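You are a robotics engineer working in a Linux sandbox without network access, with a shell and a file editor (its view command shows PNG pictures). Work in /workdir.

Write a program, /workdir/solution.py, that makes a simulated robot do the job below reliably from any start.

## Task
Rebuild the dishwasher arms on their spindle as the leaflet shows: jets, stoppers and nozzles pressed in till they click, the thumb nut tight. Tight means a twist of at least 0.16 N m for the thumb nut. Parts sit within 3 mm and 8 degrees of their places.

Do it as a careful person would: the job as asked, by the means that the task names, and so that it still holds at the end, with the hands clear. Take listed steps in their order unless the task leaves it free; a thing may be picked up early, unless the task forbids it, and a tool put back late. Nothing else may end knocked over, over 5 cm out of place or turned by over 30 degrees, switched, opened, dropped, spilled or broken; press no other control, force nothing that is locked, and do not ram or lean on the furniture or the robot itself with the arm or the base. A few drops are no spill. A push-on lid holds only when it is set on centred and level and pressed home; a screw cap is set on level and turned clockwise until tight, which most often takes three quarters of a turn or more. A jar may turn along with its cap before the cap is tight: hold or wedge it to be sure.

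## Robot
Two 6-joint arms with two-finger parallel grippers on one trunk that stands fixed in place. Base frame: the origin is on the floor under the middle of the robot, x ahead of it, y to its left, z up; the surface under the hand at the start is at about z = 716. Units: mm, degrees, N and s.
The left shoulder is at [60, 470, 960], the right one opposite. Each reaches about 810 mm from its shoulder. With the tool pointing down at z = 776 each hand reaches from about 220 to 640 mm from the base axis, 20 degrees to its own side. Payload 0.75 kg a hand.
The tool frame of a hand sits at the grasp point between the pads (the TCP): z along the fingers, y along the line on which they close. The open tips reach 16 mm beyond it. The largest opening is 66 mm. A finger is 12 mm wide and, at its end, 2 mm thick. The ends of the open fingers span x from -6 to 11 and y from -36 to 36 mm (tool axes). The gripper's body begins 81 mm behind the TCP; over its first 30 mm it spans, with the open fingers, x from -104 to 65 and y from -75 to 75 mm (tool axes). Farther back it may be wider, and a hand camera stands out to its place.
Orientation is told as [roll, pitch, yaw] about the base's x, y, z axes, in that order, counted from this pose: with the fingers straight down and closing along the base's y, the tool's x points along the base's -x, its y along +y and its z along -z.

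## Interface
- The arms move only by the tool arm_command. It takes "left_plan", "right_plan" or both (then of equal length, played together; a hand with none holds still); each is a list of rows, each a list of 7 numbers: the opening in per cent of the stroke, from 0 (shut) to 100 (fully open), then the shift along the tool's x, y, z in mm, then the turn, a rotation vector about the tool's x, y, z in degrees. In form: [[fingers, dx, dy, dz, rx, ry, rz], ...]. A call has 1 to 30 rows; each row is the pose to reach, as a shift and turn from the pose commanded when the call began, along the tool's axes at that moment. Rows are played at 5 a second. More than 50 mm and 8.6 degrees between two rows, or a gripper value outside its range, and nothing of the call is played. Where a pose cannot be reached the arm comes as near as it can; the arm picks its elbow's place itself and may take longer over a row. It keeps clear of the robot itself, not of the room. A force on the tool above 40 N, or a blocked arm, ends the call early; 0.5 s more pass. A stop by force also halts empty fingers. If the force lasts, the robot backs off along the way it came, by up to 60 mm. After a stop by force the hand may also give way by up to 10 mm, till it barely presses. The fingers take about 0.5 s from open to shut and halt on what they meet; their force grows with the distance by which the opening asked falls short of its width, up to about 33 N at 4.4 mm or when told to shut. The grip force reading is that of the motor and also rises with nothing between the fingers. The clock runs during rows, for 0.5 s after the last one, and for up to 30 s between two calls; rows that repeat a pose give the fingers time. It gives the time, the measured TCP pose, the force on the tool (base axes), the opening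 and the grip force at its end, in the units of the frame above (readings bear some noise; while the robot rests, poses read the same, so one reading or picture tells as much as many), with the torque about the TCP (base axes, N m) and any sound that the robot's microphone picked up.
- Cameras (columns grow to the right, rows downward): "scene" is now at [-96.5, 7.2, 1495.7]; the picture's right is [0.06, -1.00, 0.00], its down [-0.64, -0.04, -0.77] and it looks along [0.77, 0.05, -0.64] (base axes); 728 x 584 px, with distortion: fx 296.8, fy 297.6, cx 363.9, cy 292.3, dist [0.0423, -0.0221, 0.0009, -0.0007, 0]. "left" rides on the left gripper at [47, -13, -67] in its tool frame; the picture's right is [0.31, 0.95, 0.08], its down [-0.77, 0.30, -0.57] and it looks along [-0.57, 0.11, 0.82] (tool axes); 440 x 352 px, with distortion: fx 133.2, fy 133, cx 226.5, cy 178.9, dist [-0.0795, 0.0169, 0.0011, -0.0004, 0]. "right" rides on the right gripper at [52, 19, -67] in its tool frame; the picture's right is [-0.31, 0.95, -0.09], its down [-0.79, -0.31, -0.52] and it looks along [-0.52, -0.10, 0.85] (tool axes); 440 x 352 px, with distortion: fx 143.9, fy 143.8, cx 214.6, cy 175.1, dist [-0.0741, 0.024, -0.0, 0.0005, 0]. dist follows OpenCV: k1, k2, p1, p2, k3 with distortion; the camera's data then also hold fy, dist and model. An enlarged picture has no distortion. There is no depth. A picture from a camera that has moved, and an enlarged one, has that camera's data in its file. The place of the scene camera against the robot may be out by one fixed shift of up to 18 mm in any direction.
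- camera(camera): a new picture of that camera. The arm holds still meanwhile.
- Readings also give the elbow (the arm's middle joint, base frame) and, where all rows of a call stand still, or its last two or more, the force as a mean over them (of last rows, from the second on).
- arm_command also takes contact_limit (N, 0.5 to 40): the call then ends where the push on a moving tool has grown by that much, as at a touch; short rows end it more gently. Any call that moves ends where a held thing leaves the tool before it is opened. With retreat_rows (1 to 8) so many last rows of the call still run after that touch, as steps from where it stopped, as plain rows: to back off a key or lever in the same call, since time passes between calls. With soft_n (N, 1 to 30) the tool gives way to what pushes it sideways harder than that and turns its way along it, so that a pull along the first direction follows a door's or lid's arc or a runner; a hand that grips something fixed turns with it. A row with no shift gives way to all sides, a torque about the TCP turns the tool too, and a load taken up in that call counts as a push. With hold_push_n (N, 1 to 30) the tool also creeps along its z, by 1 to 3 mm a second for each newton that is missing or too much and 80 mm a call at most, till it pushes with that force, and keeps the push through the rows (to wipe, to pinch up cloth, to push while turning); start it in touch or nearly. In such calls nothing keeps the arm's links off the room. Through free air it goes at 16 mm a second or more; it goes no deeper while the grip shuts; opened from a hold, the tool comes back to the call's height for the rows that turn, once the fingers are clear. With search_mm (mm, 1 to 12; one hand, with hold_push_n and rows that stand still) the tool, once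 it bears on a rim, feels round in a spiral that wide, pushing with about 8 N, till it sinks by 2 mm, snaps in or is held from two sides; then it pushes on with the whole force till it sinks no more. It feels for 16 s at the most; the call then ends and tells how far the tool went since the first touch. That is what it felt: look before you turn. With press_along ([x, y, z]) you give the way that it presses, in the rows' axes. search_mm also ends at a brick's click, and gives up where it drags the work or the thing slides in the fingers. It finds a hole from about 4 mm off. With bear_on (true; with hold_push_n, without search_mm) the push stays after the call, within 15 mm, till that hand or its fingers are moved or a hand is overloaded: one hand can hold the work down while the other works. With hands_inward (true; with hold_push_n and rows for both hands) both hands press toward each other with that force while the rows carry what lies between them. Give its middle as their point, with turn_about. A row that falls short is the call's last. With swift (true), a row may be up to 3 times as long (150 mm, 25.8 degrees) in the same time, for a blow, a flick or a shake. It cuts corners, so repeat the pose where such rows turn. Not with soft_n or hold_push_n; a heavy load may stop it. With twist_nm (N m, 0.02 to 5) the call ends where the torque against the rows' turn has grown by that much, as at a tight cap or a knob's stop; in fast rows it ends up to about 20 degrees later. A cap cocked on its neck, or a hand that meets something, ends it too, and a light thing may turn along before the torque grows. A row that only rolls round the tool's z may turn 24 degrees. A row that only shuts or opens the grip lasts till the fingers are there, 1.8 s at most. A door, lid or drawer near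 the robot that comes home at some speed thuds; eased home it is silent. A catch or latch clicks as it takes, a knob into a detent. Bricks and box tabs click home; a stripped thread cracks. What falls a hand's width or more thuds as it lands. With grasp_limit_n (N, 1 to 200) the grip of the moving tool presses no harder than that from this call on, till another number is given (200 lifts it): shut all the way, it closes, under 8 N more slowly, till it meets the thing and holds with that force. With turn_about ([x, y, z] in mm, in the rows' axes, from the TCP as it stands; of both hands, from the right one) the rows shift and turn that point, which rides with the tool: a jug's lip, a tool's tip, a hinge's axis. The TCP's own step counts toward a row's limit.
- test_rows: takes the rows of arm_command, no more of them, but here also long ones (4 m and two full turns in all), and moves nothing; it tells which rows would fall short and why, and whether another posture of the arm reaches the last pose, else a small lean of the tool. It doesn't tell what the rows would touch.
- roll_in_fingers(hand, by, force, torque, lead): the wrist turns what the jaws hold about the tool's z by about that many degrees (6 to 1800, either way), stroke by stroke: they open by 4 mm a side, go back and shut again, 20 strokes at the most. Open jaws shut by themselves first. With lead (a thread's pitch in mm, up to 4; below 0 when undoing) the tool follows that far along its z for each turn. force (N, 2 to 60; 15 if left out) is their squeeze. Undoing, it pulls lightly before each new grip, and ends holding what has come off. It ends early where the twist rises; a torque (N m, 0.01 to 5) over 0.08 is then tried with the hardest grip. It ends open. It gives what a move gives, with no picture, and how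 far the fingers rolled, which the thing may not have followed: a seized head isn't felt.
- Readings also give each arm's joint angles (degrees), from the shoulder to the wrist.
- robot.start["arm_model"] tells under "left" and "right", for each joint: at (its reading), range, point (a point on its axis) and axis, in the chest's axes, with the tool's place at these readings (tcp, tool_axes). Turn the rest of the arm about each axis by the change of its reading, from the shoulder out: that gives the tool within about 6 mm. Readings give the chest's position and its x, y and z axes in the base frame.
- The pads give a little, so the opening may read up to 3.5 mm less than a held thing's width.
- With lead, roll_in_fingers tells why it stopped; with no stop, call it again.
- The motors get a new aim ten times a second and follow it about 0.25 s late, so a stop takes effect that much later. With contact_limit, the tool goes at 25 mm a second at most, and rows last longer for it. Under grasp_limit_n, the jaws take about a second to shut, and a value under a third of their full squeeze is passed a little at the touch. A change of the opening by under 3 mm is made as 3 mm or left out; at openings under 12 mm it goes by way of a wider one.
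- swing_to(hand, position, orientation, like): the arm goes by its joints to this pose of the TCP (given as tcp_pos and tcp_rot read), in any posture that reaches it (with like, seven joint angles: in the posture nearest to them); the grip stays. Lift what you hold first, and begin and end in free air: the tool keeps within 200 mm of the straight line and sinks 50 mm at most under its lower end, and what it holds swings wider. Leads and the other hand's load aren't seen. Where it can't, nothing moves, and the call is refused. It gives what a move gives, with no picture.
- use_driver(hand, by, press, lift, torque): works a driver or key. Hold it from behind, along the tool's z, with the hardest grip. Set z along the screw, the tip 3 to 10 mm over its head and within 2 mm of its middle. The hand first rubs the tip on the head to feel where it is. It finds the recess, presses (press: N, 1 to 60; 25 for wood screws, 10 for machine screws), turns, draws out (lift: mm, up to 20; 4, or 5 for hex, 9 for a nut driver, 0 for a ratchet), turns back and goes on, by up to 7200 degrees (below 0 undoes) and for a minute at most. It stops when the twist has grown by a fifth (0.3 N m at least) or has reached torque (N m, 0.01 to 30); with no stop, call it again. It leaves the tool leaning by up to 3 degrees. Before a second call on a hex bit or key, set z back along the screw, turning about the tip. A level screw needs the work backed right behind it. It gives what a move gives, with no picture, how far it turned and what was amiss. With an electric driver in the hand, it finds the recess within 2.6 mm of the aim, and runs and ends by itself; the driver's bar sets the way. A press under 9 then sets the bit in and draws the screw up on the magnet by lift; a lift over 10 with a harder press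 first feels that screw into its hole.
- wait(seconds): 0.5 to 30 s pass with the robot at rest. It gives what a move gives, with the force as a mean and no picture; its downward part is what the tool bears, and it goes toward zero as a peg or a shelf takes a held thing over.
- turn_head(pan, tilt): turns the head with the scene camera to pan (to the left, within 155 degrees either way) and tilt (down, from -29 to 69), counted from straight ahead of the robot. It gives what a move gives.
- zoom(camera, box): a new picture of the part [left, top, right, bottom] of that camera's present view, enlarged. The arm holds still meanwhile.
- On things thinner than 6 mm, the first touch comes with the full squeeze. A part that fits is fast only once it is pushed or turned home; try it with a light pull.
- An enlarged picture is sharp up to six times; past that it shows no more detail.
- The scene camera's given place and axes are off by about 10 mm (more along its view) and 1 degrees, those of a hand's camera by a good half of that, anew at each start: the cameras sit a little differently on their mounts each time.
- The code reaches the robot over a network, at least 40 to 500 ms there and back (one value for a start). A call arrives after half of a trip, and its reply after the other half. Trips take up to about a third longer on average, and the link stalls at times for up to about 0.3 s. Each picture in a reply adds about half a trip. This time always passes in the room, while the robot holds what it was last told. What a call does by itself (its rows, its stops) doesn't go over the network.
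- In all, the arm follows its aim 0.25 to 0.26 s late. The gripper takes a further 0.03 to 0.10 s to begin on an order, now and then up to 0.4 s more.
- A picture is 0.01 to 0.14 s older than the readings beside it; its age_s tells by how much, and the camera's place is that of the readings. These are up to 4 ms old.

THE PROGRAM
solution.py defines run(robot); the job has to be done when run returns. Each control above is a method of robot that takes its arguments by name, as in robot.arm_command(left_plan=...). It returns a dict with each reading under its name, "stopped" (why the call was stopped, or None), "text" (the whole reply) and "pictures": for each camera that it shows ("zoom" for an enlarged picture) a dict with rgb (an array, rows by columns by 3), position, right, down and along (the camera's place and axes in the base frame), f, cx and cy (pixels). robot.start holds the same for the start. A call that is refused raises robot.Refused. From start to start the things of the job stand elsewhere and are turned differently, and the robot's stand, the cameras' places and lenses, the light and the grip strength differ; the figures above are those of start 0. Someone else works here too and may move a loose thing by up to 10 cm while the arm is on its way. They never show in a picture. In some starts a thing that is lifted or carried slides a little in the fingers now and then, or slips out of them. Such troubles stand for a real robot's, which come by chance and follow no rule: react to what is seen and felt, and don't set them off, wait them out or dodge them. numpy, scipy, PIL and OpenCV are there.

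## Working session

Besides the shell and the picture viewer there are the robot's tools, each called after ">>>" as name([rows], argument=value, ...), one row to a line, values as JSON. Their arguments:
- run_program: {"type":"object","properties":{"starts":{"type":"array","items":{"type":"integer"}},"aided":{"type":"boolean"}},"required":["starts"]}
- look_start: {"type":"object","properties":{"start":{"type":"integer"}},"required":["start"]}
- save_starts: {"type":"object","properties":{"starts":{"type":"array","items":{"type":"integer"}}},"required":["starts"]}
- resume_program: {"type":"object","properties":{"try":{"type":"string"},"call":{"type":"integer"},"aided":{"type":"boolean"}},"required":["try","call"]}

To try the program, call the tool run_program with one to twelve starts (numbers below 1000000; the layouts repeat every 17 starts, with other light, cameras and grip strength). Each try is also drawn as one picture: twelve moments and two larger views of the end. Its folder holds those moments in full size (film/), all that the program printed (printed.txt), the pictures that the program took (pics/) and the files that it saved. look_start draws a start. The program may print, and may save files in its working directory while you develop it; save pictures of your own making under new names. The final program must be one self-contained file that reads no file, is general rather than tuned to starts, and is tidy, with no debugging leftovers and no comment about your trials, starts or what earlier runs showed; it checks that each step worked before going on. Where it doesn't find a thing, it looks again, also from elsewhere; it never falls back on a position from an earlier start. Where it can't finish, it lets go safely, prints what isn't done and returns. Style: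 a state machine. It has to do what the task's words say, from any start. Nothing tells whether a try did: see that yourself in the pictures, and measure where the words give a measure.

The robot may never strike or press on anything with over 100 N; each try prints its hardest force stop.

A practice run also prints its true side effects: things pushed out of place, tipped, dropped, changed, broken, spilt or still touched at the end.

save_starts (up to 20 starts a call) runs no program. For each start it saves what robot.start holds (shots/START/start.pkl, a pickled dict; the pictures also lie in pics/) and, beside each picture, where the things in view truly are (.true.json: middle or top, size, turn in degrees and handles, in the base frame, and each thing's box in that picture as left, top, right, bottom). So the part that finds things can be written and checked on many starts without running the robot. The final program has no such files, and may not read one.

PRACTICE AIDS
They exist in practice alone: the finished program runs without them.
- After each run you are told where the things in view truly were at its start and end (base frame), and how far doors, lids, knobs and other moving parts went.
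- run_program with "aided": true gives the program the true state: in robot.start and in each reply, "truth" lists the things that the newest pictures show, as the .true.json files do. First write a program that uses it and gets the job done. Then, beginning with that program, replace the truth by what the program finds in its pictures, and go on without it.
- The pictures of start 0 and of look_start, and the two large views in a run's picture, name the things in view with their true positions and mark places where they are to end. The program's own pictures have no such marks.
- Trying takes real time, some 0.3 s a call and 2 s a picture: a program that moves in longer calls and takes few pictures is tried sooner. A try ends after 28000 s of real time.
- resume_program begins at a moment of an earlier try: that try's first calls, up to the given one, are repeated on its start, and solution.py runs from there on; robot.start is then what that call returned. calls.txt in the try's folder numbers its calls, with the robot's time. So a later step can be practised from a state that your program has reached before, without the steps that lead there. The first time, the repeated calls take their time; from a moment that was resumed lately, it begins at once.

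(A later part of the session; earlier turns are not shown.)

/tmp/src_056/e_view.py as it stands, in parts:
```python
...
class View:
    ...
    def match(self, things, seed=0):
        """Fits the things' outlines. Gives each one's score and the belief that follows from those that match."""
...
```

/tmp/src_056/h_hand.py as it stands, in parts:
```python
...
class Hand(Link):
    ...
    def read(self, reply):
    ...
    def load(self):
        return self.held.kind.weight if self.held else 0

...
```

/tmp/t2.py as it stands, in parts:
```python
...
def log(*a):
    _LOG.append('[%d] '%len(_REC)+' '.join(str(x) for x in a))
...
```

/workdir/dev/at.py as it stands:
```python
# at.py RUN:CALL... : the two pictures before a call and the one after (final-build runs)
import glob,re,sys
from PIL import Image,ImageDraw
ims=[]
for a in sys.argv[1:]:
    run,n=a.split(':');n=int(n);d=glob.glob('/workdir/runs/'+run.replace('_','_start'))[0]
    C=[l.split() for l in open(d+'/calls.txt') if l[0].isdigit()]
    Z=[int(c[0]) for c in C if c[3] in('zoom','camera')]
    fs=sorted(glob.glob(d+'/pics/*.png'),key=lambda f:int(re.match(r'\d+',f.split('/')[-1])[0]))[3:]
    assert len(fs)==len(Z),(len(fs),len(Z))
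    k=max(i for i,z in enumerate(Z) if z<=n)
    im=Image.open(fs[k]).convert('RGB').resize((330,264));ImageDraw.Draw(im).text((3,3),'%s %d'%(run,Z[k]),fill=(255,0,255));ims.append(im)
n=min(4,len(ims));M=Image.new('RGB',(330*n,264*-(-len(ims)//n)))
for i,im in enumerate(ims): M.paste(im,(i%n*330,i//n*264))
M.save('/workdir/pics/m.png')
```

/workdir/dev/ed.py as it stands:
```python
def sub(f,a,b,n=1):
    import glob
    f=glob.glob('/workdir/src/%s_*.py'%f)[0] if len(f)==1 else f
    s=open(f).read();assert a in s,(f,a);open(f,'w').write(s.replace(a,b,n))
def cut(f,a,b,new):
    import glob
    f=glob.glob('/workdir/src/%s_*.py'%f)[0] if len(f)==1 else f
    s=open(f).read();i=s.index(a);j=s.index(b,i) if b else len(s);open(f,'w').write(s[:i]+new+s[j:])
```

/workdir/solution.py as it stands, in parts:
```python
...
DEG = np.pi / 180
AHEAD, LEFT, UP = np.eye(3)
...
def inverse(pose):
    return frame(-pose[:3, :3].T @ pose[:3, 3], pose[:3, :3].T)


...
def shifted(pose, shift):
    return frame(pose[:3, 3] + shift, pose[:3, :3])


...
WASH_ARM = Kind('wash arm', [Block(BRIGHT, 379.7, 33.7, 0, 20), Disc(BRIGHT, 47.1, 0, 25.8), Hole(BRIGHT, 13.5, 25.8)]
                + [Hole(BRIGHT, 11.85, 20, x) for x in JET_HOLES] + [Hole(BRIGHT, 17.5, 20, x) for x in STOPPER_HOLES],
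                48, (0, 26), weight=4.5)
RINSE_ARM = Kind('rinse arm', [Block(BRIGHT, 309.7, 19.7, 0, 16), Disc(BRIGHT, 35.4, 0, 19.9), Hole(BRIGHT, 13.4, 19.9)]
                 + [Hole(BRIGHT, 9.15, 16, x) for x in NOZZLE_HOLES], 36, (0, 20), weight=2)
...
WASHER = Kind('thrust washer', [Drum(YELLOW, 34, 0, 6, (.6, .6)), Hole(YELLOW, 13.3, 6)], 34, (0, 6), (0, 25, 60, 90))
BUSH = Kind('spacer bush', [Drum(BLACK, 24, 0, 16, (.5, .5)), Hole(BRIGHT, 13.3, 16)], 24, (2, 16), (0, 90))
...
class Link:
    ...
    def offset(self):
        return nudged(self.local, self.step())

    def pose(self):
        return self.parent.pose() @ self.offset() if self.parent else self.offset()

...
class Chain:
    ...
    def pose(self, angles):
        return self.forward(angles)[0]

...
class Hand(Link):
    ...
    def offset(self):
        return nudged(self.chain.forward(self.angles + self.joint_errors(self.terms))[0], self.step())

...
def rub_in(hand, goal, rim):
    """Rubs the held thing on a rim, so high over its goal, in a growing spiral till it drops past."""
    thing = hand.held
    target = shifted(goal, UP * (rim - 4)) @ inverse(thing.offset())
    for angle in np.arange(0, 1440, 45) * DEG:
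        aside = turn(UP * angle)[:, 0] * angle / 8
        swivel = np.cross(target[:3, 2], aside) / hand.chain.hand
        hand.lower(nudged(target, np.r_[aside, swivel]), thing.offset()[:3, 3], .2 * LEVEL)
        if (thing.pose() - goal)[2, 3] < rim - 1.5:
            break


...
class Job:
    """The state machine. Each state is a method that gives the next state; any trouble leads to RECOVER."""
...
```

View /workdir/pics/racks.png

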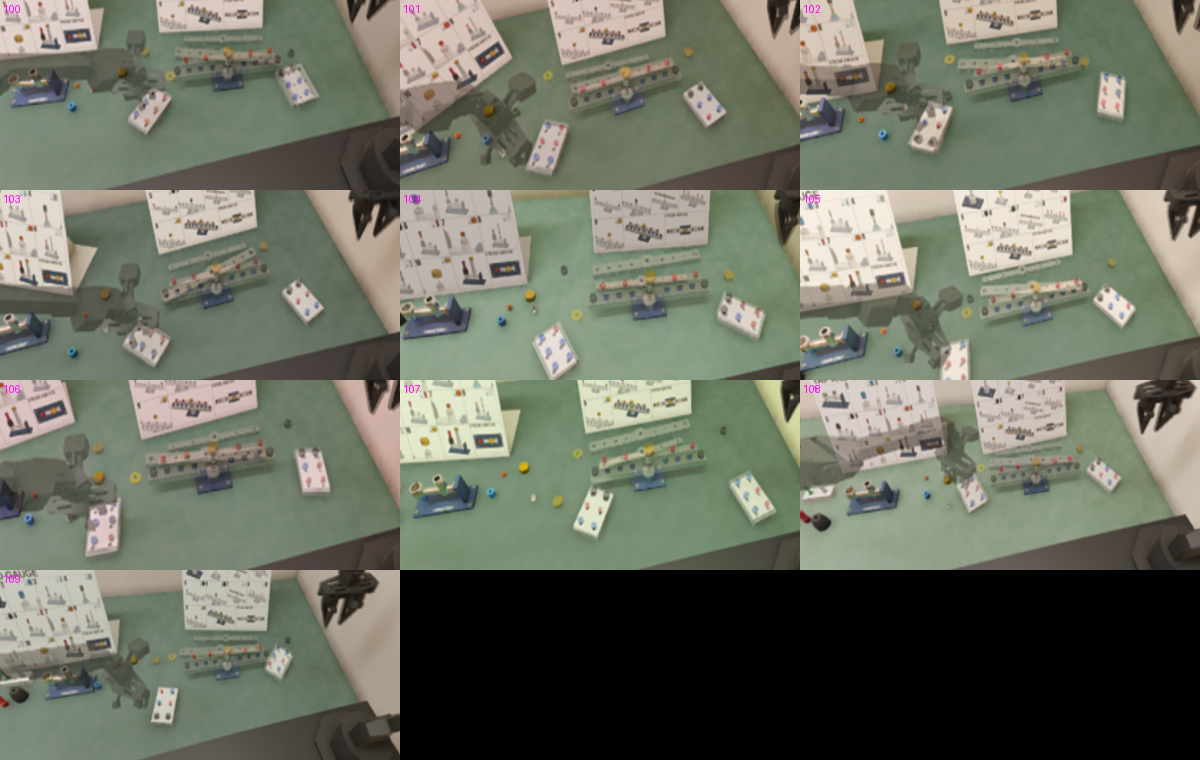

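View /workdir/pics/m.png

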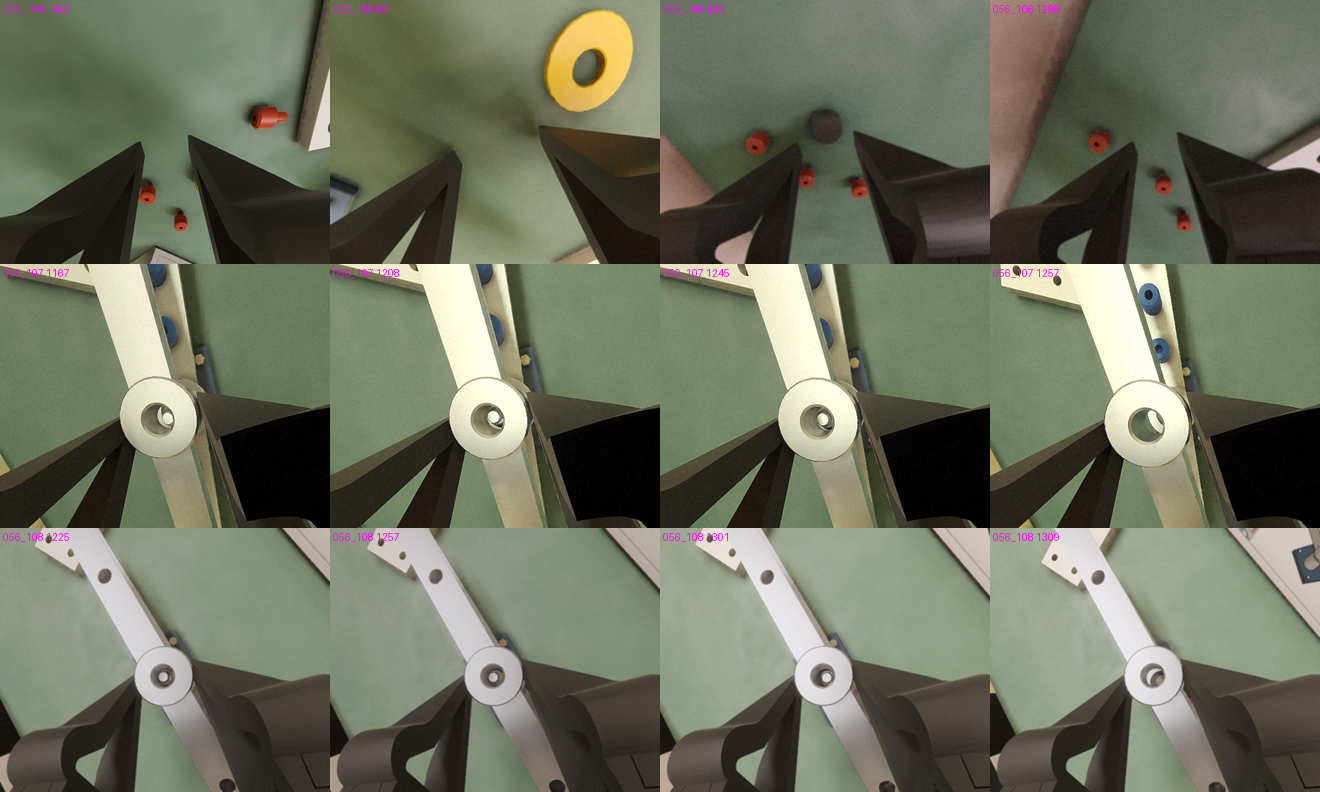

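```bash
cd /workdir; diff -rq src /tmp/src_056; diff solution.py runs/056_start100/solution.py && echo same; cp solution.py /tmp/solution_056.py; grep -H 'stuck on the spindle' runs/05[2-5]*/log.txt | cut -c1-110; dev/lg 055_start48 1236 1290 'see\|] *arm_ [rl] [0-9]' | cut -c1-130
```

```text
same
runs/052_start9/log.txt:[199] TROUBLE the wash arm is stuck on the spindle
runs/053_start22/log.txt:[1127] TROUBLE the rinse arm is stuck on the spindle
runs/053_start22/log.txt:[1167] TROUBLE the rinse arm is stuck on the spindle
runs/053_start22/log.txt:[1199] TROUBLE the rinse arm is stuck on the spindle
runs/053_start31/log.txt:[221] TROUBLE the wash arm is stuck on the spindle
runs/053_start35/log.txt:[1309] TROUBLE the rinse arm is stuck on the spindle
runs/053_start35/log.txt:[1346] TROUBLE the rinse arm is stuck on the spindle
runs/053_start35/log.txt:[1390] TROUBLE the rinse arm is stuck on the spindle
runs/054_start24/log.txt:[214] TROUBLE the wash arm is stuck on the spindle
runs/054_start36/log.txt:[1284] TROUBLE the rinse arm is stuck on the spindle
runs/055_start48/log.txt:[1263] TROUBLE the rinse arm is stuck on the spindle
[1236] centre 2.8 [-0.5 0.4 2.9]
[1238] centre 1.5 [-0.8 -0.5 0.]
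[1240] centre 1.5 [0.3 0.6 0.6]
[1242] centre 1.5 [0.3 0.6 0.6]
[1244] centre 1.5 [0.2 0.6 0.6]
[1246] centre 1.5 [0.2 0.6 0.5]
[1248] centre 1.5 [0.2 -0.4 -0.3]
[1250] centre 0.2 [0.6 -0.3 -0.6]
[1252] centre 0.2 [0.6 -0.3 -0.6]
[1254] centre 0.2 [-0.2 0.8 -0.7]
[1256] centre 0.2 [-0.3 0.7 -0.7]
[1258] centre 0.2 [0.1 0.2 -1.8]
[1259] RES rubbed 0 [-0.37 0.35 -3.85]
[1260] sink 15 [-0.4 1.1 17.4] 6.3 [-0.2 0.4 0.2]
[1261] sink 12 [-0.1 1.5 17.1] 10.6 [-0. 0.3 0.4]
[1262] sink 9 [-0.1 2.6 15.7] 8.2 [-0. -0.4 -0.1]
[1263] sink 6 [0.2 2.8 15.4] 13.5 [0.3 -0.4 0.1]
[1263] TROUBLE the rinse arm is stuck on the spindle
[1263] STATE recover 1461.8 real 1711
[1264] wait r {'seconds': 1.0} -> [453.7 -172.2 840.4] F [-10 -6 16] w 34.3 
[1264] STATE back_off 1463.6 real 1714
[1266] TROUBLE a place is out of reach
[1266] STATE pass_on 1465.5 real 1718
[1269] swin r {'position': [647.73 -213.33 801.82] 'orientation': [2.51 44.73 -98.27]} -> [643.5 -215.0 790.9] F [-14 -3 3] w 34.3
[1271] stage 42 [-0.4 -2.7 -3.5]
[1273] stage 28 [0.1 -0.3 0.3]
[1275] stage 17 [0. 0.1 0.]
[1277] stage 9 [0.1 0.1 0.1]
[1279] stage 3 [-0.2 0.3 -0.3]
[1279] held [-7.62 -1.25 20.22] [0.72 0.07 -0.69]
[1280] sink 0 [1. 0.7 1.7] 1.4 [-0.1 0.7 -0.2]
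[1281] sink -3 [1.1 0.9 1.7] 2.4 [0.1 0.6 -0.2]
[1285] STATE choose 1487.1 real 1741
[1285] PLAN rinse arm (0 0 83) 26.1 ('right' 35)
[1285] STATE fetch 1487.1 real 1741
[1289] swin r {'position': [644.68 -212.03 809.88] 'orientation': [-2.67 35.94 -105.39]} -> [643.3 -214.1 804.6] F [4 1 5] w 46.5 
```

```bash
cd /workdir && python3 - <<'E'
import itertools
for run,a,b in (('107',1120,1400),('108',1180,1420)):
    C=[l.split() for l in open(f'/workdir/runs/056_start{run}/calls.txt') if l[0].isdigit()]
    s=''.join({'arm_command':'a','zoom':'z','wait':'W','swing_to':'S'}.get(c[3],'?') for c in C)
    print(run)
    for i in range(a,b,70): print(i+1,s[i:i+70])
E
```

```text
107
1121 azazazazaaaazaaaSazazazazazazazazazazazazazazazaaaaaWWazaSazazazazazaz
1191 azazazazazazazazazaaaaaWWazaSazazazazazazazazazazazazazaaaaaaaaWWazWWa
1261 aaaaaaaaaaaSzzzzzzzaSazazazazazaaazazaaSazazazazazazazazazazaaaazaaaza
1331 aazaSazazazazazaaazazaaSazazazazazazazazazazazaaaazaaazaaazaSaSazazaza
108
1181 azazazazaaaazaaaSazazazazazazazazazazazazazazaaaaWWazaSazazazazazazaza
1251 zazazazaaaaWWazaSazazazazazazazazazazazazazazazazazaaaaWWazWWaaaaaaaaa
1321 aaaSzzzzzzzaSazazazazazaaazaaSazazazazazazazazazazazaaaazaazaaazaSazaz
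1391 azazazaaazaaSazazazazazazazazazazazaaaazaaazaaazaSaSazazazazazaaazazaa
```

```bash
cd /workdir && python3 - <<'E'
import pickle,re,numpy as np
for run,ns in (('053_start22',[1127,1199]),('053_start35',[1309,1390]),('054_start24',[214]),('054_start36',[1284]),('055_start48',[1263]),('053_start31',[221])):
    st,rec=pickle.load(open(f'/workdir/runs/{run}/rec.pkl','rb'))
    L=open(f'/workdir/runs/{run}/log.txt').read().split('\n')
    for n in ns:
        name='wash arm' if n<400 else 'rinse arm'
        print('==',run,n,[l.split('PLAN')[1] for l in L if 'PLAN '+name in l and int(l[1:l.index(']')])<=n][-1])
        for l in L:
            m=re.match(r'\[(\d+)\] +(sink|RES rubbed|TROUBLE)(.*)',l)
            if m and n-8<=int(m[1])<=n+(16 if n in(1199,1390) else 0):
                k=int(m[1]); t=[t for t in rec[k-1][2].get('truth',[]) if t['name']==name]
                print(k,m[2],re.sub(' +',' ',m[3])[:60],t and (t[0]['centre'],t[0]['tilt']), np.round(rec[k-1][2].get('right_wrist_force',0)))
E
```

```text
== 053_start22 1127  rinse arm (0, 0, 83) 12.8 ('right', 25)
1124 RES rubbed  630 [-1.64 -1.4 -2.17] ([465.0, -156.0, 837.0], 5) [-7. -4. -1.]
1125 sink  17 [-1.2 -1.2 19.9] -1.2 [-1.3 0.7 -0.1] ([465.0, -156.0, 837.0], 5) [-6. -4.  2.]
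1126 sink  14 [ 1.1 1.1 20.7] 2.6 [-0.7 -0.2 0.3] ([467.0, -154.0, 837.0], 6) [-2. -1.  6.]
1127 sink  11 [ 1.2 1.2 20.3] 8.1 [-0.4 -0. 0. ] ([467.0, -154.0, 837.0], 6) [ 3. -1. 11.]
1127 TROUBLE  the rinse arm is stuck on the spindle ([467.0, -154.0, 837.0], 6) [ 3. -1. 11.]
== 053_start22 1199  rinse arm (0, 0, 83) 12.8 ('right', 25)
1195 RES rubbed  0 [-0.97 0.14 -3.85] ([466.0, -155.0, 835.0], 4) [-3. -3.  5.]
1196 sink  15 [-1. 0.2 18.1] 7.3 [-0.3 0.7 0.1] ([466.0, -155.0, 835.0], 4) [-1. -2. 10.]
1197 sink  12 [-0.9 0.6 18. ] 10.8 [-0.2 0.6 0.2] ([466.0, -155.0, 835.0], 4) [-1. -2. 14.]
1198 sink  9 [-0.7 1.9 16.7] 13.8 [-0.1 0.2 0. ] ([466.0, -153.0, 834.0], 13) [-1. -3. 17.]
1199 sink  6 [-0.5 2.4 16.1] 15.2 [ 0.2 0. -0.1] ([466.0, -153.0, 834.0], 14) [-3. -4. 18.]
1199 TROUBLE  the rinse arm is stuck on the spindle ([466.0, -153.0, 834.0], 14) [-3. -4. 18.]
1202 TROUBLE  a place is out of reach ([464.0, -154.0, 868.0], 13) 0
1202 TROUBLE  the rinse arm sits askew in the fingers ([464.0, -154.0, 868.0], 13) 0
1204 sink  131 [ -1.8 -1.6 129.7] -3.3 [-0.5 0.6 0.1] ([462.0, -156.0, 864.0], 13) [-9. -5. -0.]
1205 sink  128 [ -2.5 -1.8 126.1] 1.1 [-0.7 1. 0.1] ([461.0, -156.0, 861.0], 14) [-8. -5.  2.]
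1206 sink  124 [ -0.4 0.5 124.4] 1.7 [-0.1 0.5 0.3] ([463.0, -154.0, 859.0], 13) [ 1. -1.  4.]
1207 sink  119 [ 0.7 1.1 120.9] 3.2 [-0. 0.3 0.3] ([464.0, -153.0, 855.0], 13) [4. 2. 5.]
1208 sink  113 [ 2.1 0.1 114.9] -1.3 [-0.1 -0.2 -0.2] ([466.0, -154.0, 849.0], 13) [4. 1. 4.]
1209 sink  103 [ 1.8 -0.6 105.6] 0.1 [-0.3 -0.2 -0.2] ([466.0, -154.0, 840.0], 13) [4. 1. 4.]
1210 sink  93 [ 1.3 0.4 96.5] 1.9 [ 0.3 -0.2 -0.3] ([465.0, -154.0, 831.0], 12) [6. 2. 6.]
1211 sink  83 [ 2.2 -0.3 92.4] 6.5 [ 0.6 -0.4 -0.3] ([466.0, -155.0, 827.0], 9) [ 2. -2. 12.]
1212 sink  73 [ 2.5 -0.2 81.7] 3.7 [ 0.5 -0.2 -0.2] ([466.0, -156.0, 817.0], 4) [ 3. -1. 10.]
1213 sink  63 [ 2.8 1. 78.6] 8.6 [ 0.6 -0.6 -0.2] ([466.0, -155.0, 815.0], 2) [-2. -4. 18.]
1214 sink  53 [ 3.4 2.6 68.5] 5.6 [ 0.6 -1. -0.2] ([466.0, -156.0, 815.0], 1) [-4. -3. 15.]
1215 sink  43 [ 3.8 2.9 68.4] 10.0 [ 0.9 -1. -0.1] ([466.0, -155.0, 815.0], 0) [-5. -7. 25.]
== 053_start35 1309  rinse arm (0, 0, 83) 38.0 ('right', 40)
1305 RES rubbed  180 [ 1.43 1.11 -1.53] ([471.0, -95.0, 834.0], 2) [11.  6.  6.]
1306 sink  17 [ 1.5 1.1 20.5] 3.5 [-0.1 0.2 -0.4] ([471.0, -95.0, 834.0], 2) [7. 5. 6.]
1307 sink  14 [ 1.6 1.3 20.4] 4.5 [ 0.2 -0.1 -0.4] ([471.0, -95.0, 834.0], 2) [9. 5. 8.]
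1308 sink  11 [ 1.6 1.1 20.3] 5.0 [ 0.1 -0.1 -0.5] ([471.0, -95.0, 834.0], 1) [-2. -0.  8.]
1309 sink  8 [ 1.7 1.4 20.3] 9.2 [ 0.3 -0.4 0. ] ([471.0, -95.0, 834.0], 2) [ 1. -0. 12.]
1309 TROUBLE  the rinse arm is stuck on the spindle ([471.0, -95.0, 834.0], 2) [ 1. -0. 12.]
== 053_start35 1390  rinse arm (0, 0, 83) 38.0 ('right', 40)
1386 RES rubbed  0 [-0.52 0.34 -3.39] ([469.0, -96.0, 834.0], 3) [3. 1. 4.]
1387 sink  16 [-0.1 0.7 18.6] 2.8 [-0.5 0.2 -0.2] ([470.0, -95.0, 834.0], 3) [-1. -1.  6.]
1388 sink  13 [ 0.7 2. 18.7] 5.5 [-0. -0.2 0.2] ([470.0, -94.0, 834.0], 4) [ 1. -1.  8.]
1389 sink  10 [ 0.8 2.2 18.6] 6.9 [ 0.2 -0.4 0.1] ([470.0, -94.0, 834.0], 4) [ 1. -0. 10.]
1390 sink  7 [ 1.3 2.6 18.3] 8.5 [ 0.5 -0.5 0. ] ([470.0, -94.0, 834.0], 5) [ 1. -1. 12.]
1390 TROUBLE  the rinse arm is stuck on the spindle ([470.0, -94.0, 834.0], 5) [ 1. -1. 12.]
== 054_start24 214  wash arm (0, 0, 41) 11.7 ('right', 30)
211 RES rubbed  180 [ 0.48 1.37 -1.59] ([466.0, -166.0, 836.0], 1) [-4. -4.  7.]
212 sink  59 [ 0.5 1.4 62.5] 4.0 [-0.2 0.2 -0.3] ([466.0, -166.0, 836.0], 1) [-6. -4.  7.]
213 sink  56 [ 0.8 1.6 62.3] 7.4 [-0.2 0.1 -0.3] ([466.0, -166.0, 836.0], 2) [-1. -2. 10.]
214 sink  53 [ 1.8 2.1 62.2] 8.7 [-0.1 -0.3 -0.4] ([467.0, -165.0, 836.0], 4) [ 2. -1. 12.]
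214 TROUBLE  the wash arm is stuck on the spindle ([467.0, -165.0, 836.0], 4) [ 2. -1. 12.]
== 054_start36 1284  rinse arm (0, 0, 83) 8.4 ('right', 20)
1280 RES rubbed  135 [-1.02 0. -1.99] ([463.0, -177.0, 834.0], 1) [7. 5. 5.]
1281 sink  17 [-1. 0. 20.] 1.9 [-0.4 0.5 0. ] ([463.0, -177.0, 834.0], 1) [6. 8. 5.]
1282 sink  14 [-0.9 0.5 19.1] 8.5 [-0.7 -0.1 -0. ] ([463.0, -177.0, 834.0], 2) [14. 14. 12.]
1283 sink  11 [-0.8 0.6 18.9] 11.5 [-0.7 -0.2 -0.1] ([463.0, -177.0, 834.0], 3) [12. 12. 14.]
1284 sink  8 [-0.6 1. 18.4] 13.4 [-0.5 -0.3 -0. ] ([463.0, -176.0, 834.0], 5) [ 5.  7. 16.]
1284 TROUBLE  the rinse arm is stuck on the spindle ([463.0, -176.0, 834.0], 5) [ 5.  7. 16.]
== 055_start48 1263  rinse arm (0, 0, 83) 24.9 ('right', 35)
1259 RES rubbed  0 [-0.37 0.35 -3.85] ([454.0, -163.0, 837.0], 3) [1. 0. 5.]
1260 sink  15 [-0.4 1.1 17.4] 6.3 [-0.2 0.4 0.2] ([454.0, -163.0, 836.0], 3) [-1. -1.  9.]
1261 sink  12 [-0.1 1.5 17.1] 10.6 [-0. 0.3 0.4] ([454.0, -163.0, 836.0], 4) [-4. -4. 14.]
1262 sink  9 [-0.1 2.6 15.7] 8.2 [-0. -0.4 -0.1] ([454.0, -162.0, 835.0], 11) [-3. -4. 11.]
1263 sink  6 [ 0.2 2.8 15.4] 13.5 [ 0.3 -0.4 0.1] ([454.0, -162.0, 834.0], 11) [-11.  -6.  16.]
1263 TROUBLE  the rinse arm is stuck on the spindle ([454.0, -162.0, 834.0], 11) [-11.  -6.  16.]
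== 053_start31 221  wash arm (0, 0, 41) 8.7 ('right', 15)
213 RES rubbed  720 [-0.17 0.21 -2.29] ([453.0, -164.0, 838.0], 5) [-8. -7. -1.]
214 sink  59 [-0.4 -0.3 61.4] -2.2 [-0.9 0.2 0.2] ([452.0, -164.0, 837.0], 5) [-5. -5.  1.]
215 sink  56 [-0.2 0.4 60.1] 0.2 [-0.6 0.2 0.2] ([453.0, -164.0, 836.0], 5) [1. 2. 3.]
216 sink  53 [-0.5 0.9 57.9] 0.5 [-0.5 0.1 0.3] ([453.0, -163.0, 834.0], 5) [-0.  3.  4.]
217 sink  50 [-0.2 0.8 54.2] -0.1 [-0.3 0.3 0. ] ([453.0, -164.0, 830.0], 4) [-0.  2.  3.]
218 sink  46 [-0.2 0.9 50.4] -0.3 [-0.2 0.4 -0.1] ([453.0, -164.0, 826.0], 4) [0. 3. 3.]
219 sink  40 [-0.2 0.4 45.9] 1.4 [ 0. 0.3 -0. ] ([453.0, -164.0, 822.0], 4) [-0.  2.  4.]
220 sink  32 [ 0.4 -0.5 43. ] 8.9 [-0.2 -0.3 0.3] ([453.0, -164.0, 819.0], 4) [ 5.  7. 13.]
221 sink  23 [ 0.5 -0.5 42.9] 15.9 [-0.2 -0.4 0.2] ([453.0, -164.0, 819.0], 4) [-4. -0. 20.]
221 TROUBLE  the wash arm is stuck on the spindle ([453.0, -164.0, 819.0], 4) [-4. -0. 20.]
```

```bash
cd /workdir && python3 - <<'E'
for run,a in (('104',1310),('105',60),('106',395),('106',1265)):
    C=[l.split() for l in open(f'/workdir/runs/056_start{run}/calls.txt') if l[0].isdigit()]
    s=''.join({'arm_command':'a','zoom':'z','wait':'W','swing_to':'S'}.get(c[3],'?') for c in C)
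    print(run,a+1,s[a:a+60])
E
python3 dev/at.py 056_104:1340 056_104:1346 056_104:1350 056_104:1352 056_105:84 056_105:88 056_105:90 056_105:93 056_106:418 056_106:425 056_106:1295 056_106:1297; grep -n "^def strain" -A32 src/i_plan.py | cut -d- -f2-; grep -n "^def easiest" -A10 src/i_plan.py | cut -d- -f2-
```

```text
104 1311 azazazazaaaaaaaaaaaaaaaaaaaaaaaaaaazaSazazWWaSzzzzzzzzaSzaSa
105 61 aaSazazazazazaaaaazaSaSazazazazazaaaWWaaaSzzzzzzzaSzaSaSazaz
106 396 zazazaaazazaaSazazazazazaaaaazaSaWWzzzzzzzaSaSazazazazazaaaa
106 1266 azazaaaaaaaaaaaaaaaaaaaaaaazaSazazWWaSzzzzzzzzaSzaaSazazazaz
128:def strain(hand, pose, points, relief, weight=0.0, bends=(15, 118)):
    """How awkward it is for a hand to work at a pose; infinite where it can't."""
    spare = hand.spare_reach(shifted(pose, UP * 45))
    if spare < 21:
        return np.inf
    there = hand.angles_for(pose)
    raised = hand.chain.angles(shifted(hand.chain.pose(there), UP * 45))
    for _, shoulder, elbow, roll, bend, spin in there / DEG, raised / DEG:
        if shoulder > -12 or elbow > 150 or abs(roll) > 80 or not bends[0] < bend < bends[1] or abs(spin) > 160:
            return np.inf
    stretch = (max(70 - spare, 0) / 20) ** 2 * (1 + weight)
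    crowding = relief.crowding(pose, points)
    for height in (25, 45) * (crowding < np.inf):
        crowding = max(crowding, min(relief.crowding(slanting(hand, pose, height), points), 7))
    return crowding + (lean_of(pose) / (20 * DEG)) ** 2 + (spin / 60) ** 2 + (roll / 40) ** 2 + stretch


def best_plan(hands, kind, start, choices, goals, relief):
    """The least awkward way for one of the hands to carry a thing to one of the goal poses in one of the grips."""
    best = Plan()
    for (weakness, alike), hand in itertools.product(choices, hands):
        if (lean_of(alike[0]) / (20 * DEG)) ** 2 < best.cost:
            points = gripper_skin(kind.across(inverse(start) @ alike[0]) + SPARE_OPENING)
            costs = [weakness + strain(hand, grip, points, relief, kind.weight) for grip in alike]
            cost, hold = min(costs), inverse(start) @ alike[np.argmin(costs)]
            for goal in goals * int(cost < best.cost):
                total = cost + strain(hand, goal @ hold, points, relief, kind.weight)
                if total < best.cost:
                    best = Plan(total, hand, hold, goal)
    return best


def easiest(hands, goals, holds, opening, relief):
160:def easiest(hands, goals, holds, opening, relief):
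    """The least awkward way for one of the hands to have one of the holds on one of the goal poses."""
    points = gripper_skin(opening)
    plan = min((Plan(strain(hand, goal @ hold, points, relief), hand, hold, goal)
                for hand, goal, hold in itertools.product(hands, goals, holds)), key=lambda plan: plan.cost)
    if plan.cost == np.inf:
        raise Trouble('a place is out of reach')
    return plan


def spun(kind, pose):
```

View /workdir/pics/m.png

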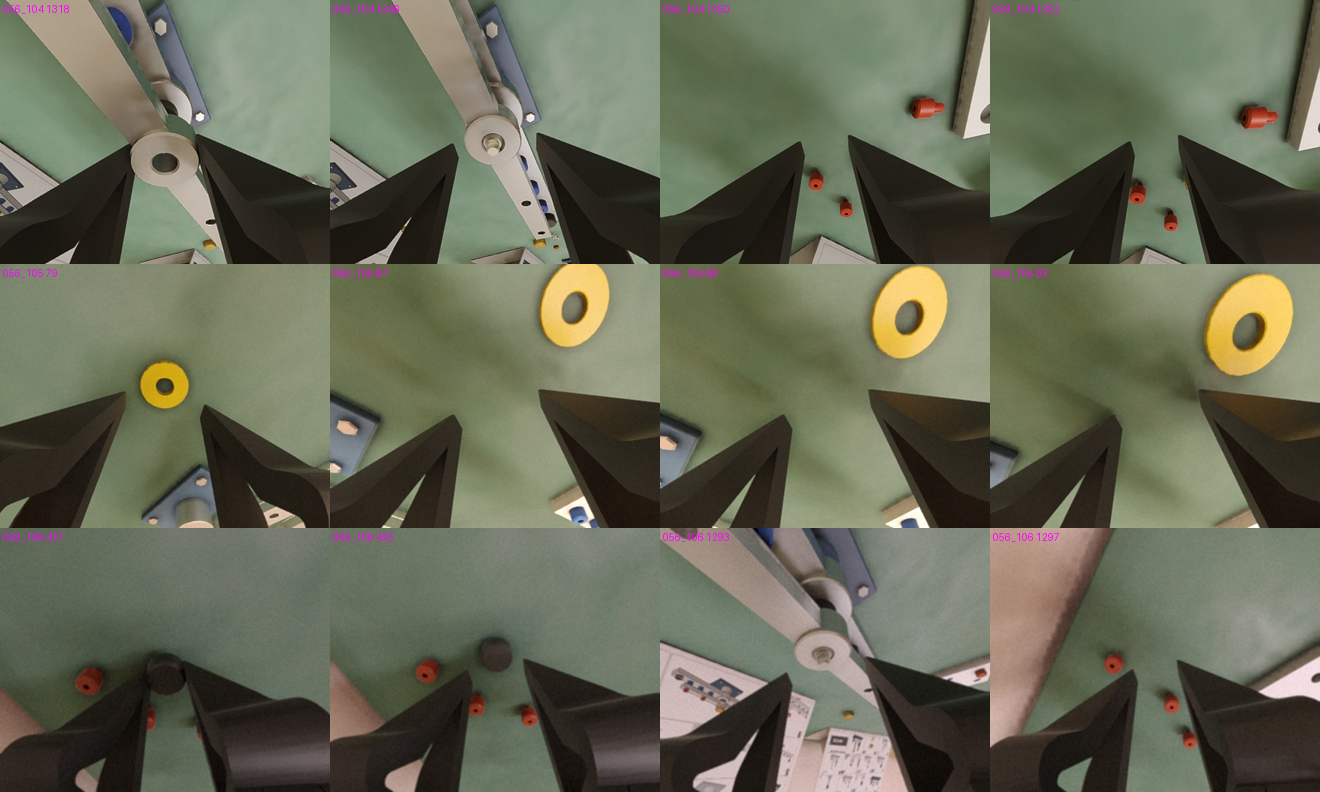

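```bash
cd /workdir && cat dev/build.sh; ls -t dev/x*.py | head -3; cd dev && python3 - <<'E'
from ed import *
sub('j','''    """Rubs the held thing on a rim, so high over its goal, in a growing spiral till it drops past."""
    thing = hand.held
    target = shifted(goal, UP * (rim - 4)) @ inverse(thing.offset())
    for angle in np.arange(0, 1440, 45) * DEG:
''','''    """Rubs the held thing lightly on a rim, so high over its goal, in a growing spiral till it is well past."""
    thing, height = hand.held, rim - 1
    for angle in np.arange(0, 1440, 45) * DEG:
        target = shifted(goal, UP * (height - 3.5)) @ inverse(thing.offset())
''')
sub('j','''        if (thing.pose() - goal)[2, 3] < rim - 1.5:
''','''        height = min(height, (thing.pose() - goal)[2, 3])
        log('   rub', round(angle / DEG), ((thing.pose() - goal)[:3, 3] - UP * rim).round(1), hand.force.round())
        if height < rim - 7:
''')
E
cat > x90.py <<'E'

_init = Job.__init__
def _short(self, robot):
    _init(self, robot)
    self.seats = [s for s in self.seats if s.kind in (WASHER, WASH_ARM, BUSH, RINSE_ARM)]
Job.__init__ = _short
Job.skewed = lambda self, limit: {}
E
cd .. && dev/build.sh dev/x90.py && tail -12 solution.py
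```

```text
#!/bin/bash
# build.sh [final | dev | experiment.py]
cd /workdir
if [ "$1" = final ]; then cat src/[a-y]_*.py | grep -v '^ *log(' > solution.py
elif [ "$1" = dev ]; then cat src/[a-y]_*.py dev/debug.py > solution.py
else cat src/[a-y]_*.py "$1" dev/debug.py > solution.py; fi
python3 -m py_compile solution.py && wc -l solution.py
dev/x22.py
dev/x21.py
dev/x20.py
2415 solution.py
_run=run
def run(robot):
    try:
        spy=_Spy(robot)
        if '_RESUME' in globals():
            r=robot.start;ks=[np.array(k) for k in(r.get('right_tcp_pos'),(r.get('pictures') or {}).get('zoom',{}).get('position')) if k is not None]
            job=_load(_b64.b64decode(_RESUME[min(_RESUME,key=lambda k:min(length(q-k) for q in ks))]));globals().get('_experiment',Job.run)(job)
        else:_run(spy)
    except Exception:
        log(_tb.format_exc());print(_tb.format_exc()[-260:])
    if '_HOOK' not in globals():
        open('log.txt','w').write('\n'.join(_LOG)+'\n');_pk.dump((robot.start,_REC),open('rec.pkl','wb'));_pk.dump(_SNAP,open('snap.pkl','wb'))
```

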